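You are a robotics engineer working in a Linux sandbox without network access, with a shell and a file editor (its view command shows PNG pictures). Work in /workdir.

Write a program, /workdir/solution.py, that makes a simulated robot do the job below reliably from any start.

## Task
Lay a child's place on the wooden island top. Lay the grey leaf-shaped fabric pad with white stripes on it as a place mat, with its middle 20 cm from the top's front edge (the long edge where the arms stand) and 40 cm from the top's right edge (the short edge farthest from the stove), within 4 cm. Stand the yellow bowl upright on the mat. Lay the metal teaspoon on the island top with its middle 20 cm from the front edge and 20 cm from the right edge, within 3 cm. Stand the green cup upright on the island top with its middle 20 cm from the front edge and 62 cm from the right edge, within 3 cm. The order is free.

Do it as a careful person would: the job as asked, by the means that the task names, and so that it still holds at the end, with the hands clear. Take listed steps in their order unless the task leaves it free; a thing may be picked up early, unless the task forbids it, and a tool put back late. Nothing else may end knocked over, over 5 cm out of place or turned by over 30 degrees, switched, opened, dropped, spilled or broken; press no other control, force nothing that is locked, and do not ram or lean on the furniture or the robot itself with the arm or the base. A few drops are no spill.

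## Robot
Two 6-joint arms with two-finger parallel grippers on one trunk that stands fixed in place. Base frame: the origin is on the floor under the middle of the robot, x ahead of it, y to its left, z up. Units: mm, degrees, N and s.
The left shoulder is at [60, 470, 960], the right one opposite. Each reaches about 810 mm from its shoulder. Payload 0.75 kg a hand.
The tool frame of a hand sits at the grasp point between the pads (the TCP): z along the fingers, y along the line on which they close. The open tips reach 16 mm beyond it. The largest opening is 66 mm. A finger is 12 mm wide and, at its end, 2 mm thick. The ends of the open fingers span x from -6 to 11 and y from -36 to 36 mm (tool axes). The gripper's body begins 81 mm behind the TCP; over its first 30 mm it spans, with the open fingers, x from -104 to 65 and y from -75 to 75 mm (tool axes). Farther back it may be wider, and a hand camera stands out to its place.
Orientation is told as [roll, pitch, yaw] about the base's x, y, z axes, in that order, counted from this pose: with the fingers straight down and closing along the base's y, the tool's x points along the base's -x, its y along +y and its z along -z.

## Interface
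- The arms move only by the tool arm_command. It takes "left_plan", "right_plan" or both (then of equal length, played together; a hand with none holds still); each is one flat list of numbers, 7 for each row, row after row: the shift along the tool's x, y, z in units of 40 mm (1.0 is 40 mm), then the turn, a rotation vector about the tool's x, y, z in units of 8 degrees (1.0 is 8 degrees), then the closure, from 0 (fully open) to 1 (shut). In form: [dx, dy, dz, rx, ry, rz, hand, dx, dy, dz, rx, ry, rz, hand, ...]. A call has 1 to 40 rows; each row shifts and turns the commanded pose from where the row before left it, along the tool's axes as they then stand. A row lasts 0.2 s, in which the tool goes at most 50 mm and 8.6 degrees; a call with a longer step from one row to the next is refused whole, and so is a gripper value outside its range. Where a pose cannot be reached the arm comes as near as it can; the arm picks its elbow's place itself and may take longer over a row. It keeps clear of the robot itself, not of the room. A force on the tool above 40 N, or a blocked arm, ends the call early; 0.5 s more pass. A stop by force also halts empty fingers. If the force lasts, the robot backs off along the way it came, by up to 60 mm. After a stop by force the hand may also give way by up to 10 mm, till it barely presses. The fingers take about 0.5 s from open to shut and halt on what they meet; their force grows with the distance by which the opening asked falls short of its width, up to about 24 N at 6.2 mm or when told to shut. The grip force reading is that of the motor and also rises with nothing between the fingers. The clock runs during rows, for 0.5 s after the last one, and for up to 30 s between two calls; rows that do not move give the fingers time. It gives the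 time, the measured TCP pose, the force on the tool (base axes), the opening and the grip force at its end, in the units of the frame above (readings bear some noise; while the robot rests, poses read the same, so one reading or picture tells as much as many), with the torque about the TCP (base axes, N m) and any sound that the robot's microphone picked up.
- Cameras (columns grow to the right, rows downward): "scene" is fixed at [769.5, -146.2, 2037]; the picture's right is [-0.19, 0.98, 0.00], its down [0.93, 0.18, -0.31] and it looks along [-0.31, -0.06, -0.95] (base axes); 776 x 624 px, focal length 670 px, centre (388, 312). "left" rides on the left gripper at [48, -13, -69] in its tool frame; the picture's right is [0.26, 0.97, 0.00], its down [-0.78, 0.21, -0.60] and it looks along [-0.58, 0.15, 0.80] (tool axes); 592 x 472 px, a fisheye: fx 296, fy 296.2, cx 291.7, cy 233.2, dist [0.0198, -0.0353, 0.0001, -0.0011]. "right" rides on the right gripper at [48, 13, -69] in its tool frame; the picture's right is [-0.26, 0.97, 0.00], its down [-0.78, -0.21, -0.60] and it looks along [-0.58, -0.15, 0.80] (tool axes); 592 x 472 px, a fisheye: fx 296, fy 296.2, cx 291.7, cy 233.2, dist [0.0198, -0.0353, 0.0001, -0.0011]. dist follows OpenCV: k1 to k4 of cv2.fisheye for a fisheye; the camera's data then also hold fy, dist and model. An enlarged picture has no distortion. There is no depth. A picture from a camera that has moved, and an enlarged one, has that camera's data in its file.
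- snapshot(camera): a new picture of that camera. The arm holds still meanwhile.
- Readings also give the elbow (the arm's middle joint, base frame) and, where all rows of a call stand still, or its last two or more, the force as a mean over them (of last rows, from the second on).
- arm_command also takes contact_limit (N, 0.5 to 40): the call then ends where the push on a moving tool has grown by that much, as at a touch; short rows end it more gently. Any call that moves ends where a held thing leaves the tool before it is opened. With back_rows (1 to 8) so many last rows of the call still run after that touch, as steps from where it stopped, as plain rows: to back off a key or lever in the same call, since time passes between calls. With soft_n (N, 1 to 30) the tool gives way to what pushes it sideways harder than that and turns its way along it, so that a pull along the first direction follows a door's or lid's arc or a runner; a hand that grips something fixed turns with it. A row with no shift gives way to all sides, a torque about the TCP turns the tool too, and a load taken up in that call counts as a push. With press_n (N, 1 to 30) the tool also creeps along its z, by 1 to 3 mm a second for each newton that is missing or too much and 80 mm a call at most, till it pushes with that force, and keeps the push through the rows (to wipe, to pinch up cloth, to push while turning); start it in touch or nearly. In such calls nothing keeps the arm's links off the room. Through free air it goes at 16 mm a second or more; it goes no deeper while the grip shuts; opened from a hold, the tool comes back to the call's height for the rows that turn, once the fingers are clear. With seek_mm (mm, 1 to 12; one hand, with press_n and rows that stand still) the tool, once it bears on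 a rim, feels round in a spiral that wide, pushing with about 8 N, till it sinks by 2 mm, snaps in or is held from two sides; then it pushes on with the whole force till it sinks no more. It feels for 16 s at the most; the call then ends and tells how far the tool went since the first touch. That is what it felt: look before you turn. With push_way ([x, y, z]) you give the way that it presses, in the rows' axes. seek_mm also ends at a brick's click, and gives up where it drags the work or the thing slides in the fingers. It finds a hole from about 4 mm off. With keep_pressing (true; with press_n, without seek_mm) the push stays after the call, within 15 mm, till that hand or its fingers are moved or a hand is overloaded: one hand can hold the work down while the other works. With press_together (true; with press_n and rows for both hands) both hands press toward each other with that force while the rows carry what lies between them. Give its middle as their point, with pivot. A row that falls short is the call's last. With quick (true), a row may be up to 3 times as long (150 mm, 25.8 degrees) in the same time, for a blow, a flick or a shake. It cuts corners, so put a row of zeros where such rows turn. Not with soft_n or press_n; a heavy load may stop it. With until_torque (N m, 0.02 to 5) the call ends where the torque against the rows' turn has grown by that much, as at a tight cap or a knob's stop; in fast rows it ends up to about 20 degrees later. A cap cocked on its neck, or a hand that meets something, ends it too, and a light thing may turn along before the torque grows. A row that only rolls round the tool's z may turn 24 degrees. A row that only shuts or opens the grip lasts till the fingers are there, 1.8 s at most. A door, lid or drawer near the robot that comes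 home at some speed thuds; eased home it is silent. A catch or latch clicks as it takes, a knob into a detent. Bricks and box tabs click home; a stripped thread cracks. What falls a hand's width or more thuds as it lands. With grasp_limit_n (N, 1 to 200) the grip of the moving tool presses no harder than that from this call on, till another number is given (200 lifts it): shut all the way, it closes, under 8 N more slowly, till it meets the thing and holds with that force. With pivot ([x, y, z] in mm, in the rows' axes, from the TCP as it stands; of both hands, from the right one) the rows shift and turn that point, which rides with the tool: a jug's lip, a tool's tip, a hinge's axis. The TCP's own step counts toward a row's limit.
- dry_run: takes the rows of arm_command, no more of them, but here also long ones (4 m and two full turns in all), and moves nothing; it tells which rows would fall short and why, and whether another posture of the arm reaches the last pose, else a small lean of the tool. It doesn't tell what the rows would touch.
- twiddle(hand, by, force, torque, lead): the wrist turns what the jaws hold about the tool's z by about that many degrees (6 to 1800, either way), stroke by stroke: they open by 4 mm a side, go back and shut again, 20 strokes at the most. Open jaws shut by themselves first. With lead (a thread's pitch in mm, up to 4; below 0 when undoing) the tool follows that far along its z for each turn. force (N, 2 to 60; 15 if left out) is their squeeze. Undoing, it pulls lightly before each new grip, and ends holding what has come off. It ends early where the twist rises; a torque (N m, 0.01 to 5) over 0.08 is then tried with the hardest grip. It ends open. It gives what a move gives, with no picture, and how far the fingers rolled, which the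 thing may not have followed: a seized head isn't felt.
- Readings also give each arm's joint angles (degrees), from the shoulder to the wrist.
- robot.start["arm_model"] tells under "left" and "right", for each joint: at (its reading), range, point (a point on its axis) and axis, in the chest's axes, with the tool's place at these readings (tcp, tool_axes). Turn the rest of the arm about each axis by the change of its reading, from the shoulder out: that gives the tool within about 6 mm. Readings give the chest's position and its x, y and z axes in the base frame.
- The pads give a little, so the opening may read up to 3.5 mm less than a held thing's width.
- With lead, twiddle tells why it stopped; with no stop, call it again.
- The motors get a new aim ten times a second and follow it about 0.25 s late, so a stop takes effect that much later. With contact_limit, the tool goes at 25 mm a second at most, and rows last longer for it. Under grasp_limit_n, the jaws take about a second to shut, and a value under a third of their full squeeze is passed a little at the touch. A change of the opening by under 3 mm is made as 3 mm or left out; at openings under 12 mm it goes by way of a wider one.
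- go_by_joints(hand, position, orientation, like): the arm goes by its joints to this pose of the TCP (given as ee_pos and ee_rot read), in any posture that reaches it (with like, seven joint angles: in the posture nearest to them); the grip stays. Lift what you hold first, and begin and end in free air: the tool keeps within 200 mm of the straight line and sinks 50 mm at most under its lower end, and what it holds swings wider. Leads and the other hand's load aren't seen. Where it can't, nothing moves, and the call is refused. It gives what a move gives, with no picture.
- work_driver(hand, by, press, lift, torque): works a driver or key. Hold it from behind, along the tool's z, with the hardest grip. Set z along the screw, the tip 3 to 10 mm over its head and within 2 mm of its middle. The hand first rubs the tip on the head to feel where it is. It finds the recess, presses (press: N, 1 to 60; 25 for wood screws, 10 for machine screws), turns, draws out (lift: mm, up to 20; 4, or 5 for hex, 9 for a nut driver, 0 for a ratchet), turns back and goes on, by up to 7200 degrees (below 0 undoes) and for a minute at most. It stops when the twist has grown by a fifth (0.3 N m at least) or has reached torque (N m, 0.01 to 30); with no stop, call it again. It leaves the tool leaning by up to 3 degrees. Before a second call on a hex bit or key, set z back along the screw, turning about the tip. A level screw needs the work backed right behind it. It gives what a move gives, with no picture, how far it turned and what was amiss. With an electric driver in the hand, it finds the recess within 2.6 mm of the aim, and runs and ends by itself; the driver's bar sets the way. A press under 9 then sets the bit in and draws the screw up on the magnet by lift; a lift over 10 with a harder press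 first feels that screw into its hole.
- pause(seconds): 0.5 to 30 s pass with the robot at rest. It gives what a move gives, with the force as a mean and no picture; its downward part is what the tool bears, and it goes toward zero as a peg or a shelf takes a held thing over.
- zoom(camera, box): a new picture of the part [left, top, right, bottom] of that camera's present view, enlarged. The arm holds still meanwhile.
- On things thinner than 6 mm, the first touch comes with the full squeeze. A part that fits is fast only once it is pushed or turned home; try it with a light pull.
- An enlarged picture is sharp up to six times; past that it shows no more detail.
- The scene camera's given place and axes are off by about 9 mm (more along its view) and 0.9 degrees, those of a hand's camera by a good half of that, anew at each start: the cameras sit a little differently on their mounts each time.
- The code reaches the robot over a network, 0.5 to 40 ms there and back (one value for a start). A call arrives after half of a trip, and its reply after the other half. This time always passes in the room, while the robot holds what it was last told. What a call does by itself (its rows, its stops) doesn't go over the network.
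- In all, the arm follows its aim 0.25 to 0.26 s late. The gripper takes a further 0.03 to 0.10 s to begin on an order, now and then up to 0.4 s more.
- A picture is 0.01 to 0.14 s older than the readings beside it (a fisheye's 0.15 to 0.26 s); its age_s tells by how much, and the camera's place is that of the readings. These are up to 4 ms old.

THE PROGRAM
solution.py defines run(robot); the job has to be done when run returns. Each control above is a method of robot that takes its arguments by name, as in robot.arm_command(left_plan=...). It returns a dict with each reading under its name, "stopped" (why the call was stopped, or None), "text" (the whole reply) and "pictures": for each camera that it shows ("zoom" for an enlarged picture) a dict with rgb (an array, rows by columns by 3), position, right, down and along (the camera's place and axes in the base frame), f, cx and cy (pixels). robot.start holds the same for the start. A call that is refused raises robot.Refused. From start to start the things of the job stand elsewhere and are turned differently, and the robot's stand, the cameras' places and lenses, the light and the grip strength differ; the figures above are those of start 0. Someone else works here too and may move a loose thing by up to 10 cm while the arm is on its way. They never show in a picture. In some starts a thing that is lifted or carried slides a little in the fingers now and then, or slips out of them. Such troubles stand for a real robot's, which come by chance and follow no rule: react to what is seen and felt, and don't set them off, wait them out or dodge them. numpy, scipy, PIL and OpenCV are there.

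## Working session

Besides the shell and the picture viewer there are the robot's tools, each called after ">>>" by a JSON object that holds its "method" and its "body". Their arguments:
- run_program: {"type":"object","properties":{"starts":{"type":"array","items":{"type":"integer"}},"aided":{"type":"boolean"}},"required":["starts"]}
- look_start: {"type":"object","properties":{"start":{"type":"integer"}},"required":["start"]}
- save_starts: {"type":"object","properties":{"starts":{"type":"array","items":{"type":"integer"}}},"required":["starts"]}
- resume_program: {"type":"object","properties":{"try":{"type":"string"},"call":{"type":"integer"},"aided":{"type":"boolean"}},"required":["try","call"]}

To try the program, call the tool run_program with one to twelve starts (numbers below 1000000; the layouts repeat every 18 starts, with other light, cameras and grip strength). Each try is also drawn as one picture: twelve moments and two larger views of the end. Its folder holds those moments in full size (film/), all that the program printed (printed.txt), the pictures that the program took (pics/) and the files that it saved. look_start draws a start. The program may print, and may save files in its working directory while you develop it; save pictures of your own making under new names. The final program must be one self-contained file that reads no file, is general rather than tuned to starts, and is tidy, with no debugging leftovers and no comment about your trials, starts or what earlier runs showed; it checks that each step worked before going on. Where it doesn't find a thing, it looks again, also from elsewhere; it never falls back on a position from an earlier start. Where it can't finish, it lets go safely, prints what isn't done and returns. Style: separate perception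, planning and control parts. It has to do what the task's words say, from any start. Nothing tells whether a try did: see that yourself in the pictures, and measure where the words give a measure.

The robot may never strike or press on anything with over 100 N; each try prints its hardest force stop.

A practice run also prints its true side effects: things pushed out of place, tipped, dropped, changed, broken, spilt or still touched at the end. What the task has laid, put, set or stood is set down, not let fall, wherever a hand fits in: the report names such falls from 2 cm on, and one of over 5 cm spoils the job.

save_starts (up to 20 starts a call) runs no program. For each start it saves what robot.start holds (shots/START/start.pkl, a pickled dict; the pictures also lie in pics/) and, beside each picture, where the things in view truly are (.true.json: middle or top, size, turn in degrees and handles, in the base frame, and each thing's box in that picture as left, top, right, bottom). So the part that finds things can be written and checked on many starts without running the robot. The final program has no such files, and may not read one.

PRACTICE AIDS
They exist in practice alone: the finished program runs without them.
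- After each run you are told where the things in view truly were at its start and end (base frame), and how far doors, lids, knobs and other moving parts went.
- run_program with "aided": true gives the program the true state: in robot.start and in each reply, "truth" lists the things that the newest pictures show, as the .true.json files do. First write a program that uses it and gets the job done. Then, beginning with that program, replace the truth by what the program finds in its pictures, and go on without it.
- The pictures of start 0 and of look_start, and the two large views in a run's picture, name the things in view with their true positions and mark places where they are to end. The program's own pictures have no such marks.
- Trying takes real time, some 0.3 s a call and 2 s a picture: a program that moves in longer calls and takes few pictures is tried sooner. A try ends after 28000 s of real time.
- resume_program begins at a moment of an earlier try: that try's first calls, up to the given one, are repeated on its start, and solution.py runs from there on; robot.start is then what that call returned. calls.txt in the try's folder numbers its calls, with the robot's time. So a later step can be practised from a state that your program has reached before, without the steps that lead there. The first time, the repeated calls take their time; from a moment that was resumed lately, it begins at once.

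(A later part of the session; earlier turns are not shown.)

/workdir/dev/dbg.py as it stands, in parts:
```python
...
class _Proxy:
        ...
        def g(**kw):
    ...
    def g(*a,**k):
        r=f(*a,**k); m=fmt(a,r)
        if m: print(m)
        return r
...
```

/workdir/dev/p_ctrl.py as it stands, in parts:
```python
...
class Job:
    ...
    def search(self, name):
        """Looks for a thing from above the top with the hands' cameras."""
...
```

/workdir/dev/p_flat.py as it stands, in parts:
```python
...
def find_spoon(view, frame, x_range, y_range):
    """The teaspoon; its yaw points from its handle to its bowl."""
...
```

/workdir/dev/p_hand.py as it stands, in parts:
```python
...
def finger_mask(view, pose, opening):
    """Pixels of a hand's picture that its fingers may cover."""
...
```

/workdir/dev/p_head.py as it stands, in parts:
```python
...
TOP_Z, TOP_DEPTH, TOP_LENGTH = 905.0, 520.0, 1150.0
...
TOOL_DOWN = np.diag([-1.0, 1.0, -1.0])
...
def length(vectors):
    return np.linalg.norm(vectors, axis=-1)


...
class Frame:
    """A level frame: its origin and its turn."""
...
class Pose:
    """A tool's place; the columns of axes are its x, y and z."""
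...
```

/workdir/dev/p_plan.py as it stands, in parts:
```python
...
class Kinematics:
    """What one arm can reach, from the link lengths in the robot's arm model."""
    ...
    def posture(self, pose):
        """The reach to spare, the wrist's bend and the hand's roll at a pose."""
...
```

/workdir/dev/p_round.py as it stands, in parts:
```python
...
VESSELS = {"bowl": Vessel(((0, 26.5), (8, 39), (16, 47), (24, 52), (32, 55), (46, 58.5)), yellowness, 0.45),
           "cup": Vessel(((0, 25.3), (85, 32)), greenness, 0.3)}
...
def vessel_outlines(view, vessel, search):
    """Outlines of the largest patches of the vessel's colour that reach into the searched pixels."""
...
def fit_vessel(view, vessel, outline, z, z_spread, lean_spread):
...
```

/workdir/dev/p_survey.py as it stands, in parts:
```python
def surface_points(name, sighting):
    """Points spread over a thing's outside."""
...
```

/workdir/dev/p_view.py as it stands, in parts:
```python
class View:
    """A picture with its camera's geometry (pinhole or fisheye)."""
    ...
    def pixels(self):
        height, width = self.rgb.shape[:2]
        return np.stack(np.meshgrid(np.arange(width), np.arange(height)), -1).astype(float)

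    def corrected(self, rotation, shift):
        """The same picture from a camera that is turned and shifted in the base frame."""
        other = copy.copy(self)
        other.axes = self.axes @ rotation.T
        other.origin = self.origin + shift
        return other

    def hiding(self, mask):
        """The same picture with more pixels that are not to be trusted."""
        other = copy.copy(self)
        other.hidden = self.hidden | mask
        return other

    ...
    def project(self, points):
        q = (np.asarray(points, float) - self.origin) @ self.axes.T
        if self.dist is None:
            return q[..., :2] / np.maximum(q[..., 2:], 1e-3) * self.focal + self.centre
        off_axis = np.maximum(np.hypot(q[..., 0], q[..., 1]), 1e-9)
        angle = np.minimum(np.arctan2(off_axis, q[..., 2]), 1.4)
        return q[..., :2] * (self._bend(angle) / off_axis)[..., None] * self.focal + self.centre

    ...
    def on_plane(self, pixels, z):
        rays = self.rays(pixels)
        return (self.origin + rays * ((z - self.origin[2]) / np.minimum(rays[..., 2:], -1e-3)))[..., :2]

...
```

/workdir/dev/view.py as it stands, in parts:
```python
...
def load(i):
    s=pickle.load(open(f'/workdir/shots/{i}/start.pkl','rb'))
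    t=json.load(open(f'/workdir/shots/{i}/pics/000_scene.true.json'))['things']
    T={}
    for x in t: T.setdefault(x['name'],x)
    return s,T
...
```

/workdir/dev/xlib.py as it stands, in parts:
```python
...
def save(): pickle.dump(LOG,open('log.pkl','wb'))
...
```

```bash
cd /workdir; grep -E "MOVE|Starting|Trying|scene" runs/008_start2/printed.txt | cut -c1-170 | head -70
```

```text
  .3 scene holder[490,-250,914]t89y90 bowl[464,144,928]t0y-66 teaspoon[332,-355,912]t0y90 cup[296,247,948]t0y140
  see mat scene [ 470.4 -251.6  905. ] yaw0 lean[0. 0.] sup0.88
  see bowl scene [454.2 142.4 905.1] yaw0 lean[0. 0.] sup1.00
  see cup scene [283.4 244.8 905. ] yaw0 lean[-0.  0.] sup0.88
  see spoon scene [ 325.8 -358.   905. ] yaw92 lean[0. 0.] sup0.76
MOVE mat right grasp [ 468.2 -253.2  938.8] z[ 1.4  1.  -9.8] release [439.9 -94.6 938.8] z[ 1.4  1.  -9.8] post [array([143.,  62., -10.]), array([76., 70.,  9.])]
  .7 scene holder[490,-250,914]t89y90 bowl[464,144,928]t0y-66 teaspoon[332,-355,912]t0y90 cup[296,247,948]t0y140
  see mat scene [ 438.1 -290.4  905. ] yaw0 lean[0. 0.] sup0.30
Starting over with the mat: the mat isn't where it was.
  .11 scene holder[490,-250,914]t89y90 bowl[464,144,928]t0y-66 teaspoon[332,-355,912]t0y90 cup[296,247,948]t0y140
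  see mat scene [ 470.2 -251.6  905. ] yaw0 lean[0. 0.] sup0.85
  see bowl scene [454.2 142.4 905.1] yaw0 lean[0. 0.] sup1.00
  see cup scene [283.3 244.8 905. ] yaw0 lean[-0.  0.] sup0.88
  see spoon scene [ 325.8 -358.   905. ] yaw92 lean[0. 0.] sup0.76
MOVE mat right grasp [ 468.  -253.3  938.8] z[ 1.4  1.  -9.8] release [439.9 -94.6 938.8] z[ 1.4  1.  -9.8] post [array([144.,  62., -10.]), array([76., 70.,  9.])]
  .15 scene holder[490,-250,914]t89y90 bowl[464,144,928]t0y-66 teaspoon[332,-355,912]t0y90 cup[296,247,948]t0y140
  see mat scene [ 429.8 -299.8  905. ] yaw0 lean[0. 0.] sup0.29
Starting over with the mat: the mat isn't where it was.
  .19 scene holder[490,-250,914]t89y90 bowl[464,144,928]t0y-66 teaspoon[332,-355,912]t0y90 cup[296,247,948]t0y140
  see mat scene [ 470.4 -251.4  905. ] yaw0 lean[0. 0.] sup0.88
  see bowl scene [454.2 142.4 905.1] yaw0 lean[0. 0.] sup1.00
  see cup scene [283.3 244.7 905. ] yaw0 lean[-0.1  0. ] sup0.88
  see spoon scene [ 325.8 -358.   905. ] yaw92 lean[0. 0.] sup0.76
MOVE mat right grasp [ 468.1 -253.1  938.8] z[ 1.4  1.  -9.8] release [439.9 -94.6 938.8] z[ 1.4  1.  -9.8] post [array([143.,  62., -10.]), array([76., 70.,  9.])]
  .23 scene holder[490,-250,914]t89y90 bowl[464,144,928]t0y-66 teaspoon[332,-355,912]t0y90 cup[296,247,948]t0y140
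  see mat scene [ 432.3 -293.9  905. ] yaw0 lean[0. 0.] sup0.28
Starting over with the mat: the mat isn't where it was.
  .27 scene holder[490,-250,914]t89y90 bowl[464,144,928]t0y-66 teaspoon[332,-355,912]t0y90 cup[296,247,948]t0y140
  see mat scene [ 470.4 -251.5  905. ] yaw0 lean[0. 0.] sup0.87
  see bowl scene [454.2 142.4 905.1] yaw0 lean[0. 0.] sup1.00
  see cup scene [283.4 244.8 905. ] yaw0 lean[-0.  0.] sup0.88
  see spoon scene [ 325.8 -358.   905. ] yaw92 lean[0. 0.] sup0.76
MOVE mat right grasp [ 468.1 -253.2  938.8] z[ 1.4  1.  -9.8] release [439.9 -94.6 938.8] z[ 1.4  1.  -9.8] post [array([143.,  62., -10.]), array([76., 70.,  9.])]
  .31 scene holder[490,-250,914]t89y90 bowl[464,144,928]t0y-66 teaspoon[332,-355,912]t0y90 cup[296,247,948]t0y140
  see mat scene [ 422.  -297.2  905. ] yaw0 lean[0. 0.] sup0.27
Starting over with the mat: the mat isn't where it was.
  .35 scene holder[490,-250,914]t89y90 bowl[464,144,928]t0y-66 teaspoon[332,-355,912]t0y90 cup[296,247,948]t0y140
  see mat scene [ 470.5 -251.6  905. ] yaw0 lean[0. 0.] sup0.90
  see bowl scene [454.2 142.3 905.1] yaw0 lean[0. 0.] sup1.00
  see cup scene [283.4 244.7 905. ] yaw0 lean[-0.1  0. ] sup0.88
  see spoon scene [ 325.8 -358.   905. ] yaw92 lean[0. 0.] sup0.76
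MOVE mat right grasp [ 468.3 -253.2  938.8] z[ 1.4  1.  -9.8] release [439.9 -94.6 938.8] z[ 1.4  1.  -9.8] post [array([143.,  62., -10.]), array([76., 70.,  9.])]
  .39 scene holder[490,-250,914]t89y90 bowl[464,144,928]t0y-66 teaspoon[332,-355,912]t0y90 cup[296,247,948]t0y140
  see mat scene [ 423.7 -297.6  905. ] yaw0 lean[0. 0.] sup0.28
Starting over with the mat: the mat isn't where it was.
  .43 scene holder[490,-250,914]t89y90 bowl[464,144,928]t0y-66 teaspoon[332,-355,912]t0y90 cup[296,247,948]t0y140
  see mat scene [ 470.4 -251.7  905. ] yaw0 lean[0. 0.] sup0.87
  see bowl scene [454.2 142.4 905.1] yaw0 lean[0. 0.] sup1.00
  see cup scene [283.3 244.8 905. ] yaw0 lean[-0.  0.] sup0.88
  see spoon scene [ 325.8 -358.   905. ] yaw92 lean[0. 0.] sup0.76
MOVE mat right grasp [ 468.2 -253.4  938.8] z[ 1.4  1.  -9.8] release [439.9 -94.6 938.8] z[ 1.4  1.  -9.8] post [array([143.,  62., -10.]), array([76., 70.,  9.])]
  .47 scene holder[490,-250,914]t89y90 bowl[464,144,928]t0y-66 teaspoon[332,-355,912]t0y90 cup[296,247,948]t0y140
  see mat scene [ 424.6 -297.9  905. ] yaw0 lean[0. 0.] sup0.28
Starting over with the mat: the mat isn't where it was.
  .51 scene holder[490,-250,914]t89y90 bowl[464,144,928]t0y-66 teaspoon[332,-355,912]t0y90 cup[296,247,948]t0y140
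  see mat scene [ 470.5 -251.4  905. ] yaw0 lean[0. 0.] sup0.88
  see bowl scene [454.2 142.4 905.1] yaw0 lean[0. 0.] sup1.00
  see cup scene [283.4 244.8 905. ] yaw0 lean[-0.  0.] sup0.88
  see spoon scene [ 325.8 -358.   905. ] yaw92 lean[0. 0.] sup0.76
MOVE mat right grasp [ 468.2 -253.1  938.8] z[ 1.4  1.  -9.8] release [439.9 -94.6 938.8] z[ 1.4  1.  -9.8] post [array([143.,  62., -10.]), array([76., 70.,  9.])]
  .55 scene holder[490,-250,914]t89y90 bowl[464,144,928]t0y-66 teaspoon[332,-355,912]t0y90 cup[296,247,948]t0y140
  see mat scene [ 433.2 -292.6  905. ] yaw0 lean[0. 0.] sup0.29
Starting over with the mat: the mat isn't where it was.
  .59 scene holder[490,-250,914]t89y90 bowl[464,144,928]t0y-66 teaspoon[332,-355,912]t0y90 cup[296,247,948]t0y140
  see mat scene [ 470.4 -251.5  905. ] yaw0 lean[0. 0.] sup0.88
  see bowl scene [454.2 142.3 905.1] yaw0 lean[0. 0.] sup1.00
  see cup scene [283.4 244.8 905. ] yaw0 lean[-0.  0.] sup0.88
  see spoon scene [ 325.8 -358.   905. ] yaw92 lean[0. 0.] sup0.75
MOVE bowl left grasp [401.1 128.1 944.4] z[ 2.8  0.8 -9.6] release [482.3 173.5 944.3] z[ 2.8  0.8 -9.6] post [array([117.,  68.,  18.]), array([94., 68., 30.])]
Starting over with the bowl: the bowl isn't where it was.
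```

View /workdir/runs/008_start2/film.png

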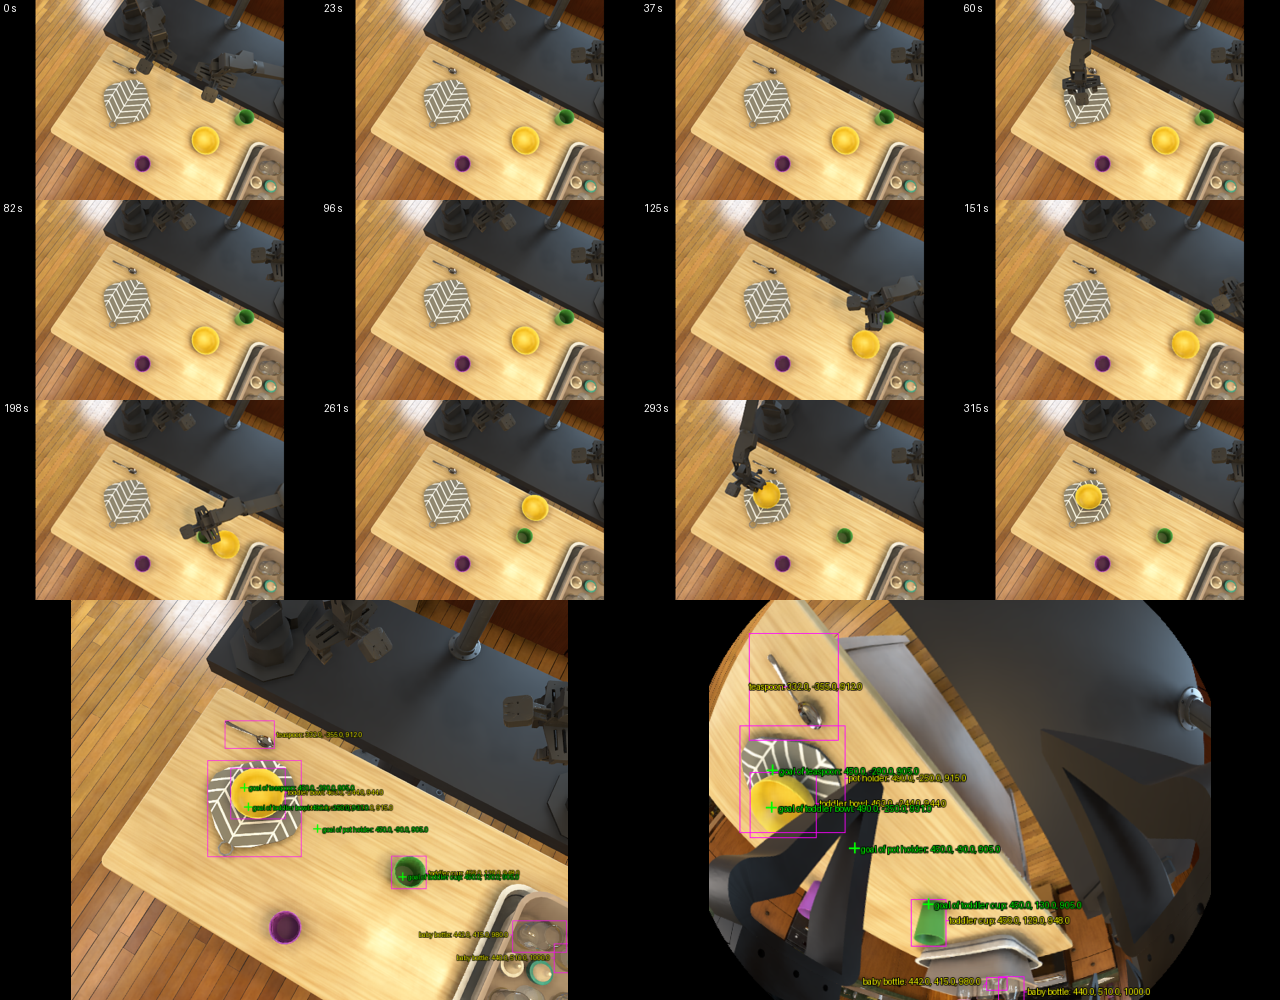

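```bash
cd /workdir; cat > dev/summ.py <<'E'
"""summ.py [-v] run dirs: concise account of tries (aided logs)."""
import sys,re,os,numpy as np
args=[a for a in sys.argv[1:] if a[0]!='-']; V='-v' in sys.argv; H='-h' in sys.argv
NM={'holder':'mat','bowl':'bowl','teaspoon':'spoon','cup':'cup'}
def vec(s): return np.array([float(x) for x in re.split(r'[ ,]+',s.strip())])
for d in args:
    f=d+'/log.txt' if os.path.exists(d+'/log.txt') else d+'/printed.txt'
    print('==',d); truth={}; out=[]; tcp=None; held=False; cur=None; shut=False; last={}
    for l in open(f):
        m=re.match(r'  \.(\d+) (scene|left|right)\b(.*)',l)
        if m:
            n=m[1]
            for k,p,t,y in re.findall(r'(\w+)\[([^\]]*)\]t(\S+?)y(\S+)',m[3]):
                k=NM[k]; p=vec(p)
                if k in truth and np.linalg.norm(p-truth[k][0])>8 and not (k==cur and touched):
                    out.append(f'[{k} MOVED {(p-truth[k][0]).astype(int)} @{n} d{last.get(k,0):.0f}->{np.linalg.norm(p-tcp):.0f}]')
                truth[k]=(p,t,y)
                if tcp is not None: last[k]=np.linalg.norm(p-tcp)
            continue
        m=re.match(r'  \.(\d+) t(\S+) (\w) (\S*) n\d+ \[([^\]]*)\] \[([^\]]*)\] F\[([^\]]*)\] w(\S+) g(\S+)(.*)',l)
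        if m:
            tcp=vec(m[5]); F=np.linalg.norm(vec(m[7]))
            if 'grip<take' in m[4] or 'slide' in m[4]: touched=True
            if m[10].strip(): out.append(f'<{m[1]} {m[4]}:{m[10].strip()[:150]}>')
            if F>31: out.append(f'(F{F:.0f}@{m[1]})')
            continue
        m=re.match(r'MOVE (\w+) (\w+)',l)
        if m:
            if out: print(' ',*out)
            cur=m[1]; touched=False; out=[f'@{n} {m[1]}/{m[2][0]}']; continue
        m=re.match(r'  see (\w+) (hand|scene) (None|\[([^\]]*)\] yaw(\S+) lean\[([^\]]*)\] sup(\S+))',l)
        if m:
            if m[3]=='None': out.append(f'{m[1]}-{m[2]}:None')
            elif m[2]=='hand' and H and m[1] in truth:
                e=vec(m[4])[:2]-truth[m[1]][0][:2]; out.append(f'({e[0]:.0f},{e[1]:.0f}|{m[7][1:]})')
            continue
        m=re.match(r'HELD (\w+) \[([^\]]*)\] (None|\[([^\]]*)\] yaw\S+ lean\[([^\]]*)\] sup(\S+)) (\S+)',l)
        if m:
            if m[1] in truth and H:
                half={'bowl':23,'cup':43}[m[1]]; p,t,y=truth[m[1]]; z=p[2]-half
                out.append(f"h{z-905:.0f}t{t}:exp{vec(m[2])[2]-z:+.0f},"+('None' if m[3]=='None' else f'see{vec(m[4])[2]-z:+.0f}l{np.linalg.norm(vec(m[5])):.0f}'))
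            continue
        if l[0]!=' ' and not l.startswith('Done'): out.append('!'+l.strip())
    print(' ',*out)
    if len(truth)==4:
        e=truth['bowl'][0]-truth['mat'][0]
        print('  end: bowl on mat',e.astype(int),'tilts',{k:v[1] for k,v in truth.items()})
E
python3 dev/summ.py -h runs/008_start*
```

```text
== runs/008_start0
  @3 mat/r (-14,8|.61) (-12,2|.39) (-14,1|.40)
  @21 bowl/r (-7,4|.92) [bowl MOVED [ 93 -15   0] @25 d187->134] (-6,-3|.88) !Starting over with the bowl: the bowl isn't where it was.
  @29 bowl/r (-8,2|.00) (-2,-0|.83) (F33@34) (-2,-0|.75) (F34@37) (F36@40) h42t3:exp-2,None h20t2:exp-2,see+2l6 h38t2:exp-2,see+3l6 h42t3:exp-1,see+4l6
  @62 cup/l (1,11|.00) (1,8|.96) (1,7|.88) h11t2:exp+1,None h19t2:exp+1,None h16t1:exp+1,see-1l1 h18t1:exp-0,see-2l1
  @91 spoon/r (-3,15|.77) (-3,10|.77) (-3,9|.74)
  end: bowl on mat [-8 -2 32] tilts {'mat': '92', 'bowl': '7', 'spoon': '13', 'cup': '0'}
== runs/008_start1
  @3 mat/r (-11,9|.65) (-7,2|.45) (-8,1|.42)
  @21 bowl/l (2,-1|.00) (-0,-4|.92) (-1,-5|.88) h24t2:exp-1,see+4l6 h52t2:exp-1,see+4l6 h39t2:exp-2,see+2l6 h39t2:exp-2,see+4l5
  @52 cup/l (1,1|.00) (0,-0|.92) (0,-0|.88) h13t1:exp+1,see+3l1 h18t0:exp+1,see+4l1 h20t0:exp+0,see+3l1 h17t1:exp+1,None
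  @81 spoon/r (-5,17|.79) (-4,12|.72) (-4,12|.74) (-4,12|.71)
  end: bowl on mat [-13 -10  31] tilts {'mat': '92', 'bowl': '6', 'spoon': '18', 'cup': '0'}
== runs/008_start2
  @3 mat/r (-17,8|.57) !Starting over with the mat: the mat isn't where it was.
  @11 mat/r (-18,7|.57) !Starting over with the mat: the mat isn't where it was.
  @19 mat/r (-17,8|.57) !Starting over with the mat: the mat isn't where it was.
  @27 mat/r (-18,8|.57) !Starting over with the mat: the mat isn't where it was.
  @35 mat/r (-18,8|.57) !Starting over with the mat: the mat isn't where it was.
  @43 mat/r (-18,8|.57) !Starting over with the mat: the mat isn't where it was.
  @51 mat/r (-18,7|.57) !Starting over with the mat: the mat isn't where it was.
  @59 bowl/l (5,9|.00) [bowl MOVED [-24  72   0] @63 d202->134] (18,-13|.75) [bowl MOVED [-3 11  0] @65 d134->94] (8,4|.92) !Starting over with the bowl: the bowl isn't where it was.
  @69 cup/l (-1,10|.96) (-1,7|.00) !Starting over with the cup: the cup isn't where it was.
  @77 cup/l (0,10|.96) (-0,7|.00) !Starting over with the cup: the cup isn't where it was.
  @85 cup/l (-0,10|.96) (0,8|.00) !Starting over with the cup: the cup isn't where it was.
  @93 cup/l (0,11|.96) (-0,8|.00) (8,8|.92) (8,9|.88) h11t1:exp+1,None h19t1:exp+1,None h18t1:exp+0,None h18t1:exp+0,None (F31@122)
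  @125 bowl/l (-0,8|.99) (5,2|.88) (5,2|.88) h15t2:exp-2,see+5l2 h20t3:exp-1,see+5l2 h33t4:exp-0,see+5l2 h19t3:exp+0,see+7l1
  @155 bowl/r (-10,5|.83) (-6,2|.75) (-6,2|.75) h34t1:exp+0,see+3l2 h26t3:exp+1,see+3l1 h37t3:exp+1,see+5l1 h38t3:exp+1,see+3l3 !Not done: the mat is 160 mm from its goal. !Not done: the spoon is 134 mm from its goal.
  end: bowl on mat [-27   6  29] tilts {'mat': '88', 'bowl': '7', 'spoon': '0', 'cup': '0'}
== runs/008_start3
  @3 mat/r (-16,-15|.47) (-22,-14|.28)
  @20 bowl/l (-10,-10|.96) (-10,-7|.92) (-10,-5|.88) h29t6:exp-3,None h44t4:exp+0,see+1l7 h38t4:exp+3,see+4l6 h35t3:exp+4,None
  @49 cup/l (-0,-9|.00) [cup MOVED [-53 -62   0] @53 d164->92] (1,-4|.75) !Starting over with the cup: the cup isn't where it was.
  @57 cup/l (0,-8|.00) (-1,-6|.88) (0,-6|.92) (0,-6|.83) h14t1:exp+0,see+3l2 h18t0:exp+0,see+4l2 h18t0:exp+0,see+4l2 h18t0:exp+0,see+4l2
  @88 spoon/r (4,-7|.54) (2,-6|.55) (1,-5|.60)
  end: bowl on mat [-23 -12  29] tilts {'mat': '88', 'bowl': '7', 'spoon': '0', 'cup': '0'}
```

```bash
cd /workdir; cat dev/perc.py; ls runs/008_start1/pics | tr '\n' ' '; cat > dev/hv.py <<'E'
"""hand views of a run, with the program's camera correction"""
import pickle,json,glob,numpy as np,sys
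from PIL import Image
exec(open('/workdir/dev/perc.py').read())
def views(d):
    L=pickle.load(open(d+'/looks.pkl','rb')); files=sorted(f for f in glob.glob(d+'/pics/*.png') if ('left' in f or 'right' in f) and '000_' not in f)
    for (n,side,pos,ax,op,org,cax),f in zip(L,files):
        j=json.load(open(f[:-4]+'.json')); j['rgb']=np.array(Image.open(f).convert('RGB'))
        yield n,f,j,Pose(pos,ax),op,org
E
python3 - <<'E'
exec(open('/workdir/dev/hv.py').read())
for x in views('/workdir/runs/008_start1'): print(x[0],x[1][-16:],x[4],end='; ')
print(x[2].keys())
E
```

```text
import pickle,time
exec(''.join(open(f'/workdir/dev/p_{n}.py').read() for n in 'head view island hand round flat survey plan ctrl'.split()))
np.set_printoptions(precision=1,suppress=True,linewidth=200)
000_left.json 000_left.png 000_right.json 000_right.png 000_scene.json 000_scene.png 004_scene.json 004_scene.png 007_right.json 007_right.png 009_scene.json 009_scene.png 010_right.json 010_right.png 012_right.json 012_right.png 018_scene.json 018_scene.png 026_scene.json 026_scene.png 028_left.json 028_left.png 031_left.json 031_left.png 033_left.json 033_left.png 040_left.json 040_left.png 044_left.json 044_left.png 047_left.json 047_left.png 049_left.json 049_left.png 064_scene.json 064_scene.png 067_left.json 067_left.png 069_left.json 069_left.png 071_left.json 071_left.png 079_left.json 079_left.png 081_left.json 081_left.png 083_left.json 083_left.png 086_left.json 086_left.png 099_scene.json 099_scene.png 101_right.json 101_right.png 104_right.json 104_right.png 106_right.json 106_right.png 108_right.json 108_right.png 135_scene.json 135_scene.png 5 cs/007_right.png 66.0; 8 cs/010_right.png 66.0; 10 cs/012_right.png 66.0; 23 ics/028_left.png 66.0; 25 ics/031_left.png 66.0; 27 ics/033_left.png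 34.1; 33 ics/040_left.png 4.6; 36 ics/044_left.png 4.6; 38 ics/047_left.png 4.6; 40 ics/049_left.png 4.6; 54 ics/067_left.png 66.0; 56 ics/069_left.png 66.0; 58 ics/071_left.png 30.0; 64 ics/079_left.png 2.4; 66 ics/081_left.png 2.4; 68 ics/083_left.png 2.4; 70 ics/086_left.png 2.4; 83 cs/101_right.png 66.0; 85 cs/104_right.png 66.0; 87 cs/106_right.png 66.0; 89 cs/108_right.png 30.0; dict_keys(['position', 'right', 'down', 'along', 'f', 'cx', 'cy', 'fy', 'dist', 'model', 'age_s', 'rgb'])
```

```bash
cd /workdir; python3 - <<'E'
exec(open('/workdir/dev/hv.py').read())
ims=[]
for n,f,j,pose,op,org in views('/workdir/runs/008_start1'):
    if n not in (8,27,33,70,85,89): continue
    v=View(j); v=v.corrected(np.eye(3),org-v.origin); v=v.hiding(finger_mask(v,pose,op))
    im=j['rgb'].copy(); cs,_=cv2.findContours(v.hidden.astype(np.uint8),cv2.RETR_LIST,cv2.CHAIN_APPROX_NONE); cv2.drawContours(im,cs,-1,(0,255,255),1)
    if n>80:
        s=find_spoon(v,Frame(np.array([330,-250.])),(-120,120),(-120,120)); print(s, pose.axes.T@(org-np.array(j['position'])))
        for p in v.project(surface_points('spoon',s)): cv2.circle(im,tuple(p.round().astype(int)),2,(255,0,0),-1)
    ims.append(im)
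Image.fromarray(np.vstack([np.hstack(ims[:3]),np.hstack(ims[3:])])).save('tmp/a.png')
E
```

```text
Sighting(foot=array([ 328. , -243.2,  905. ]), yaw=np.float64(88.0), lean=(0.0, 0.0), support=0.7330806255340576) [ 3.6  2.6 -3. ]
Sighting(foot=array([ 328. , -243.6,  905. ]), yaw=np.float64(88.0), lean=(0.0, 0.0), support=0.7170488238334656) [ 3.6  2.6 -3. ]
```

View /workdir/tmp/a.png

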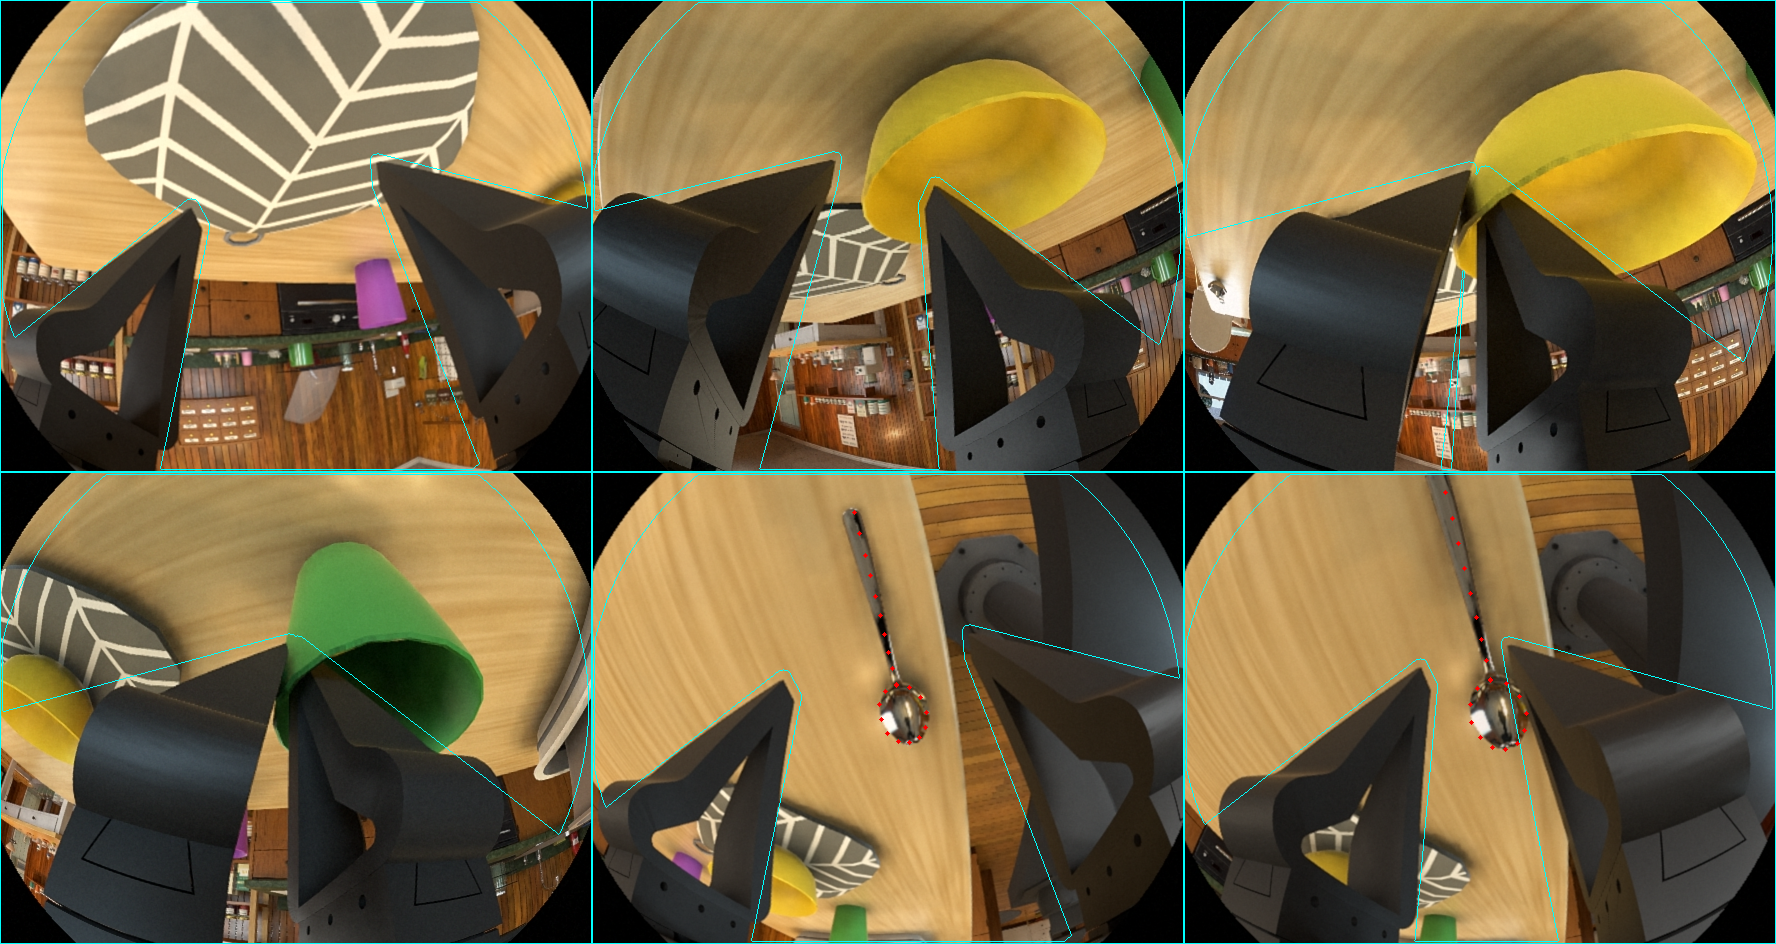

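```bash
cd /workdir; grep -h "^MOVE" runs/008_start0/printed.txt | cut -c1-200; sed -n '/^  .30 /,/^  .42 /p' runs/008_start0/printed.txt | grep " t[0-9]" | cut -c1-130; cat > dev/t_force.py <<'E'
import sys,re,os
exec(open('/workdir/dev/perc.py').read()); from view import load
def vec(s): return np.array([float(x) for x in re.split(r'[ ,]+',s.strip())])
st=load(0)[0]; K={s[0]:Kinematics(st,s) for s in('left','right')}; D=[]
for d in sys.argv[1:]:
    f=d+'/log.txt' if os.path.exists(d+'/log.txt') else d+'/printed.txt'
    for l in open(f):
        m=re.match(r'  \.(\d+) t(\S+) (\w) (\S*) n\d+ \[([^\]]*)\] \[([^\]]*)\] F\[([^\]]*)\]',l)
        if m:
            p=Pose(vec(m[5]),Rotation.from_euler('xyz',vec(m[6]),degrees=True).as_matrix()@TOOL_DOWN)
            D.append((K[m[3]].posture(p)[0],length(vec(m[7]))))
D=np.array(D)
for a,b in zip([0,15,25,35,50,70,100,150],[15,25,35,50,70,100,150,400]):
    s=D[(D[:,0]>=a)&(D[:,0]<b),1]
    if len(s): print(a,b,len(s),np.percentile(s,[50,90,100]))
E
cd dev; python3 t_force.py ../runs/008_start*
```

```text
MOVE mat right grasp [ 523.2 -264.4  938. ] z[ 2.9  1.8 -9.4] release [ 493.3 -105.8  938. ] z[ 2.9  1.8 -9.4] post [array([136.,  51., -12.]), array([80., 58., 10.])]
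MOVE bowl right grasp [393.2  55.5 944.3] z[ 3.6  3.7 -8.6] release [ 510.9 -149.4  962.3] z[ 3.6  3.7 -8.6] post [array([60., 51., 53.]), array([120.,  44.,  17.])]
MOVE bowl right grasp [472.   39.  944.4] z[ 4.4  2.6 -8.6] release [ 496.8 -151.8  962.3] z[ 4.4  2.6 -8.6] post [array([24., 61., 62.]), array([134.,  42.,  44.])]
MOVE cup left grasp [333.6 218.3 981. ] z[ 1.8 -1.6 -9.7] release [469.3 119.9 981. ] z[ 1.3 -2.  -9.7] post [array([217.,  59.,  18.]), array([68., 73., 37.])]
MOVE spoon right grasp [ 373.5 -289.6  921. ] z[  0.   0. -10.] release [ 508.3 -283.2  921. ] z[  0.   0. -10.] post [array([210.,  64., -62.]), array([94., 76., 22.])]
  .30 t60.9 r travel<approach n16 [403.8, -12.7, 1087.8] [16.9, -25.0, -7.1] F[-10.7, -16.5, -8.3] w65.9 g0.0 
  .32 t63.8 r approach n11 [444.7, 22.8, 980.2] [16.7, -24.7, -7.1] F[-15.6, -21.8, -4.9] w65.9 g0.1 
  .34 t65.8 r steer<take n7 [462.3, 29.3, 972.8] [17.1, -25.0, -7.2] F[-18.3, -25.8, -8.0] w33.9 g0.1 
  .36 t67.8 r steer<take n7 [470.2, 31.9, 954.3] [16.7, -24.8, -7.2] F[-16.8, -24.0, -4.9] w33.9 g0.0 
  .37 t69.5 r steer<take n6 [476.5, 38.1, 945.3] [17.1, -25.0, -7.2] F[-19.3, -27.0, -6.2] w33.9 g0.0 
  .38 t70.5 r grip<take n1 [476.7, 38.0, 945.3] [17.1, -24.9, -7.3] F[-10.0, -12.1, 0.5] w2.9 g24.1 
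  .39 t71.2 r grip<take n1 [476.7, 38.0, 945.3] [17.1, -24.9, -7.3] F[-9.6, -12.1, 0.0] w2.9 g24.1 
  .40 t73.9 r transport n11 [477.2, 37.9, 985.2] [17.2, -24.9, -7.4] F[-20.1, -28.3, -9.3] w2.9 g24.3 
  .42 t76.5 r transport n10 [484.1, -23.6, 964.5] [15.4, -23.9, -6.6] F[17.9, 23.6, 2.9] w2.9 g24.2 
0 15 1 [35.9 35.9 35.9]
15 25 7 [29.7 33.1 33.8]
25 35 19 [13.6 27.8 29.4]
35 50 22 [16.8 27.  29.8]
50 70 55 [ 9.  21.9 24.7]
70 100 69 [10.  21.4 25.3]
100 150 75 [10.3 18.4 22.3]
150 400 142 [ 8.5 15.4 18.7]
```

```bash
cd /workdir; python3 - <<'E'
exec(open('/workdir/dev/hv.py').read())
import re
for d in ('008_start1','008_start0','008_start2'):
  txt=open(f'/workdir/runs/{d}/printed.txt').read()
  for n,f,j,pose,op,org in views('/workdir/runs/'+d):
    m=re.search(rf'  \.{n} \w+ .*\nHELD (\w+) \[([^\]]*)\] None',txt)
    if not m: continue
    foot=np.array(m[2].split(),float); ves=VESSELS[m[1]]
    v=View(j); v=v.corrected(np.eye(3),org-v.origin); v=v.hiding(finger_mask(v,pose,op))
    near=length(v.on_plane(v.pixels(),TOP_Z)-foot[:2])<300
    print(d,n,m[1],foot,[(len(o),(lambda s:(s.foot,round(s.support,2)))(fit_vessel(v,ves,o,foot[2],12,8))) for o in vessel_outlines(v,ves,near) if len(o)>30][:1])
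E
```

```text
008_start1 70 cup [500.1 179.7 923.2] [(341, (array([413.1, 187.1, 971.9]), np.float64(0.17)))]
008_start0 41 bowl [476.3  91.5 945. ] [(267, (array([425.1,  -7.2, 992.2]), np.float64(0.12)))]
008_start0 74 cup [362.8 244.1 916.9] [(350, (array([288.2, 298.8, 961.2]), np.float64(0.17)))]
008_start0 76 cup [408.7 209.4 925.1] [(351, (array([336. , 272.5, 967.3]), np.float64(0.17)))]
008_start2 107 cup [301.2 254.1 916.7] [(320, (array([226.2, 273.6, 972. ]), np.float64(0.17)))]
008_start2 109 cup [338.  190.5 924.8] [(324, (array([262. , 211.3, 979.4]), np.float64(0.17)))]
008_start2 111 cup [388.3 148.  923.5] [(324, (array([312.6, 169.1, 978.2]), np.float64(0.17)))]
008_start2 113 cup [456.3 130.5 923.4] [(323, (array([381.1, 151.4, 978.3]), np.float64(0.17)))]
```

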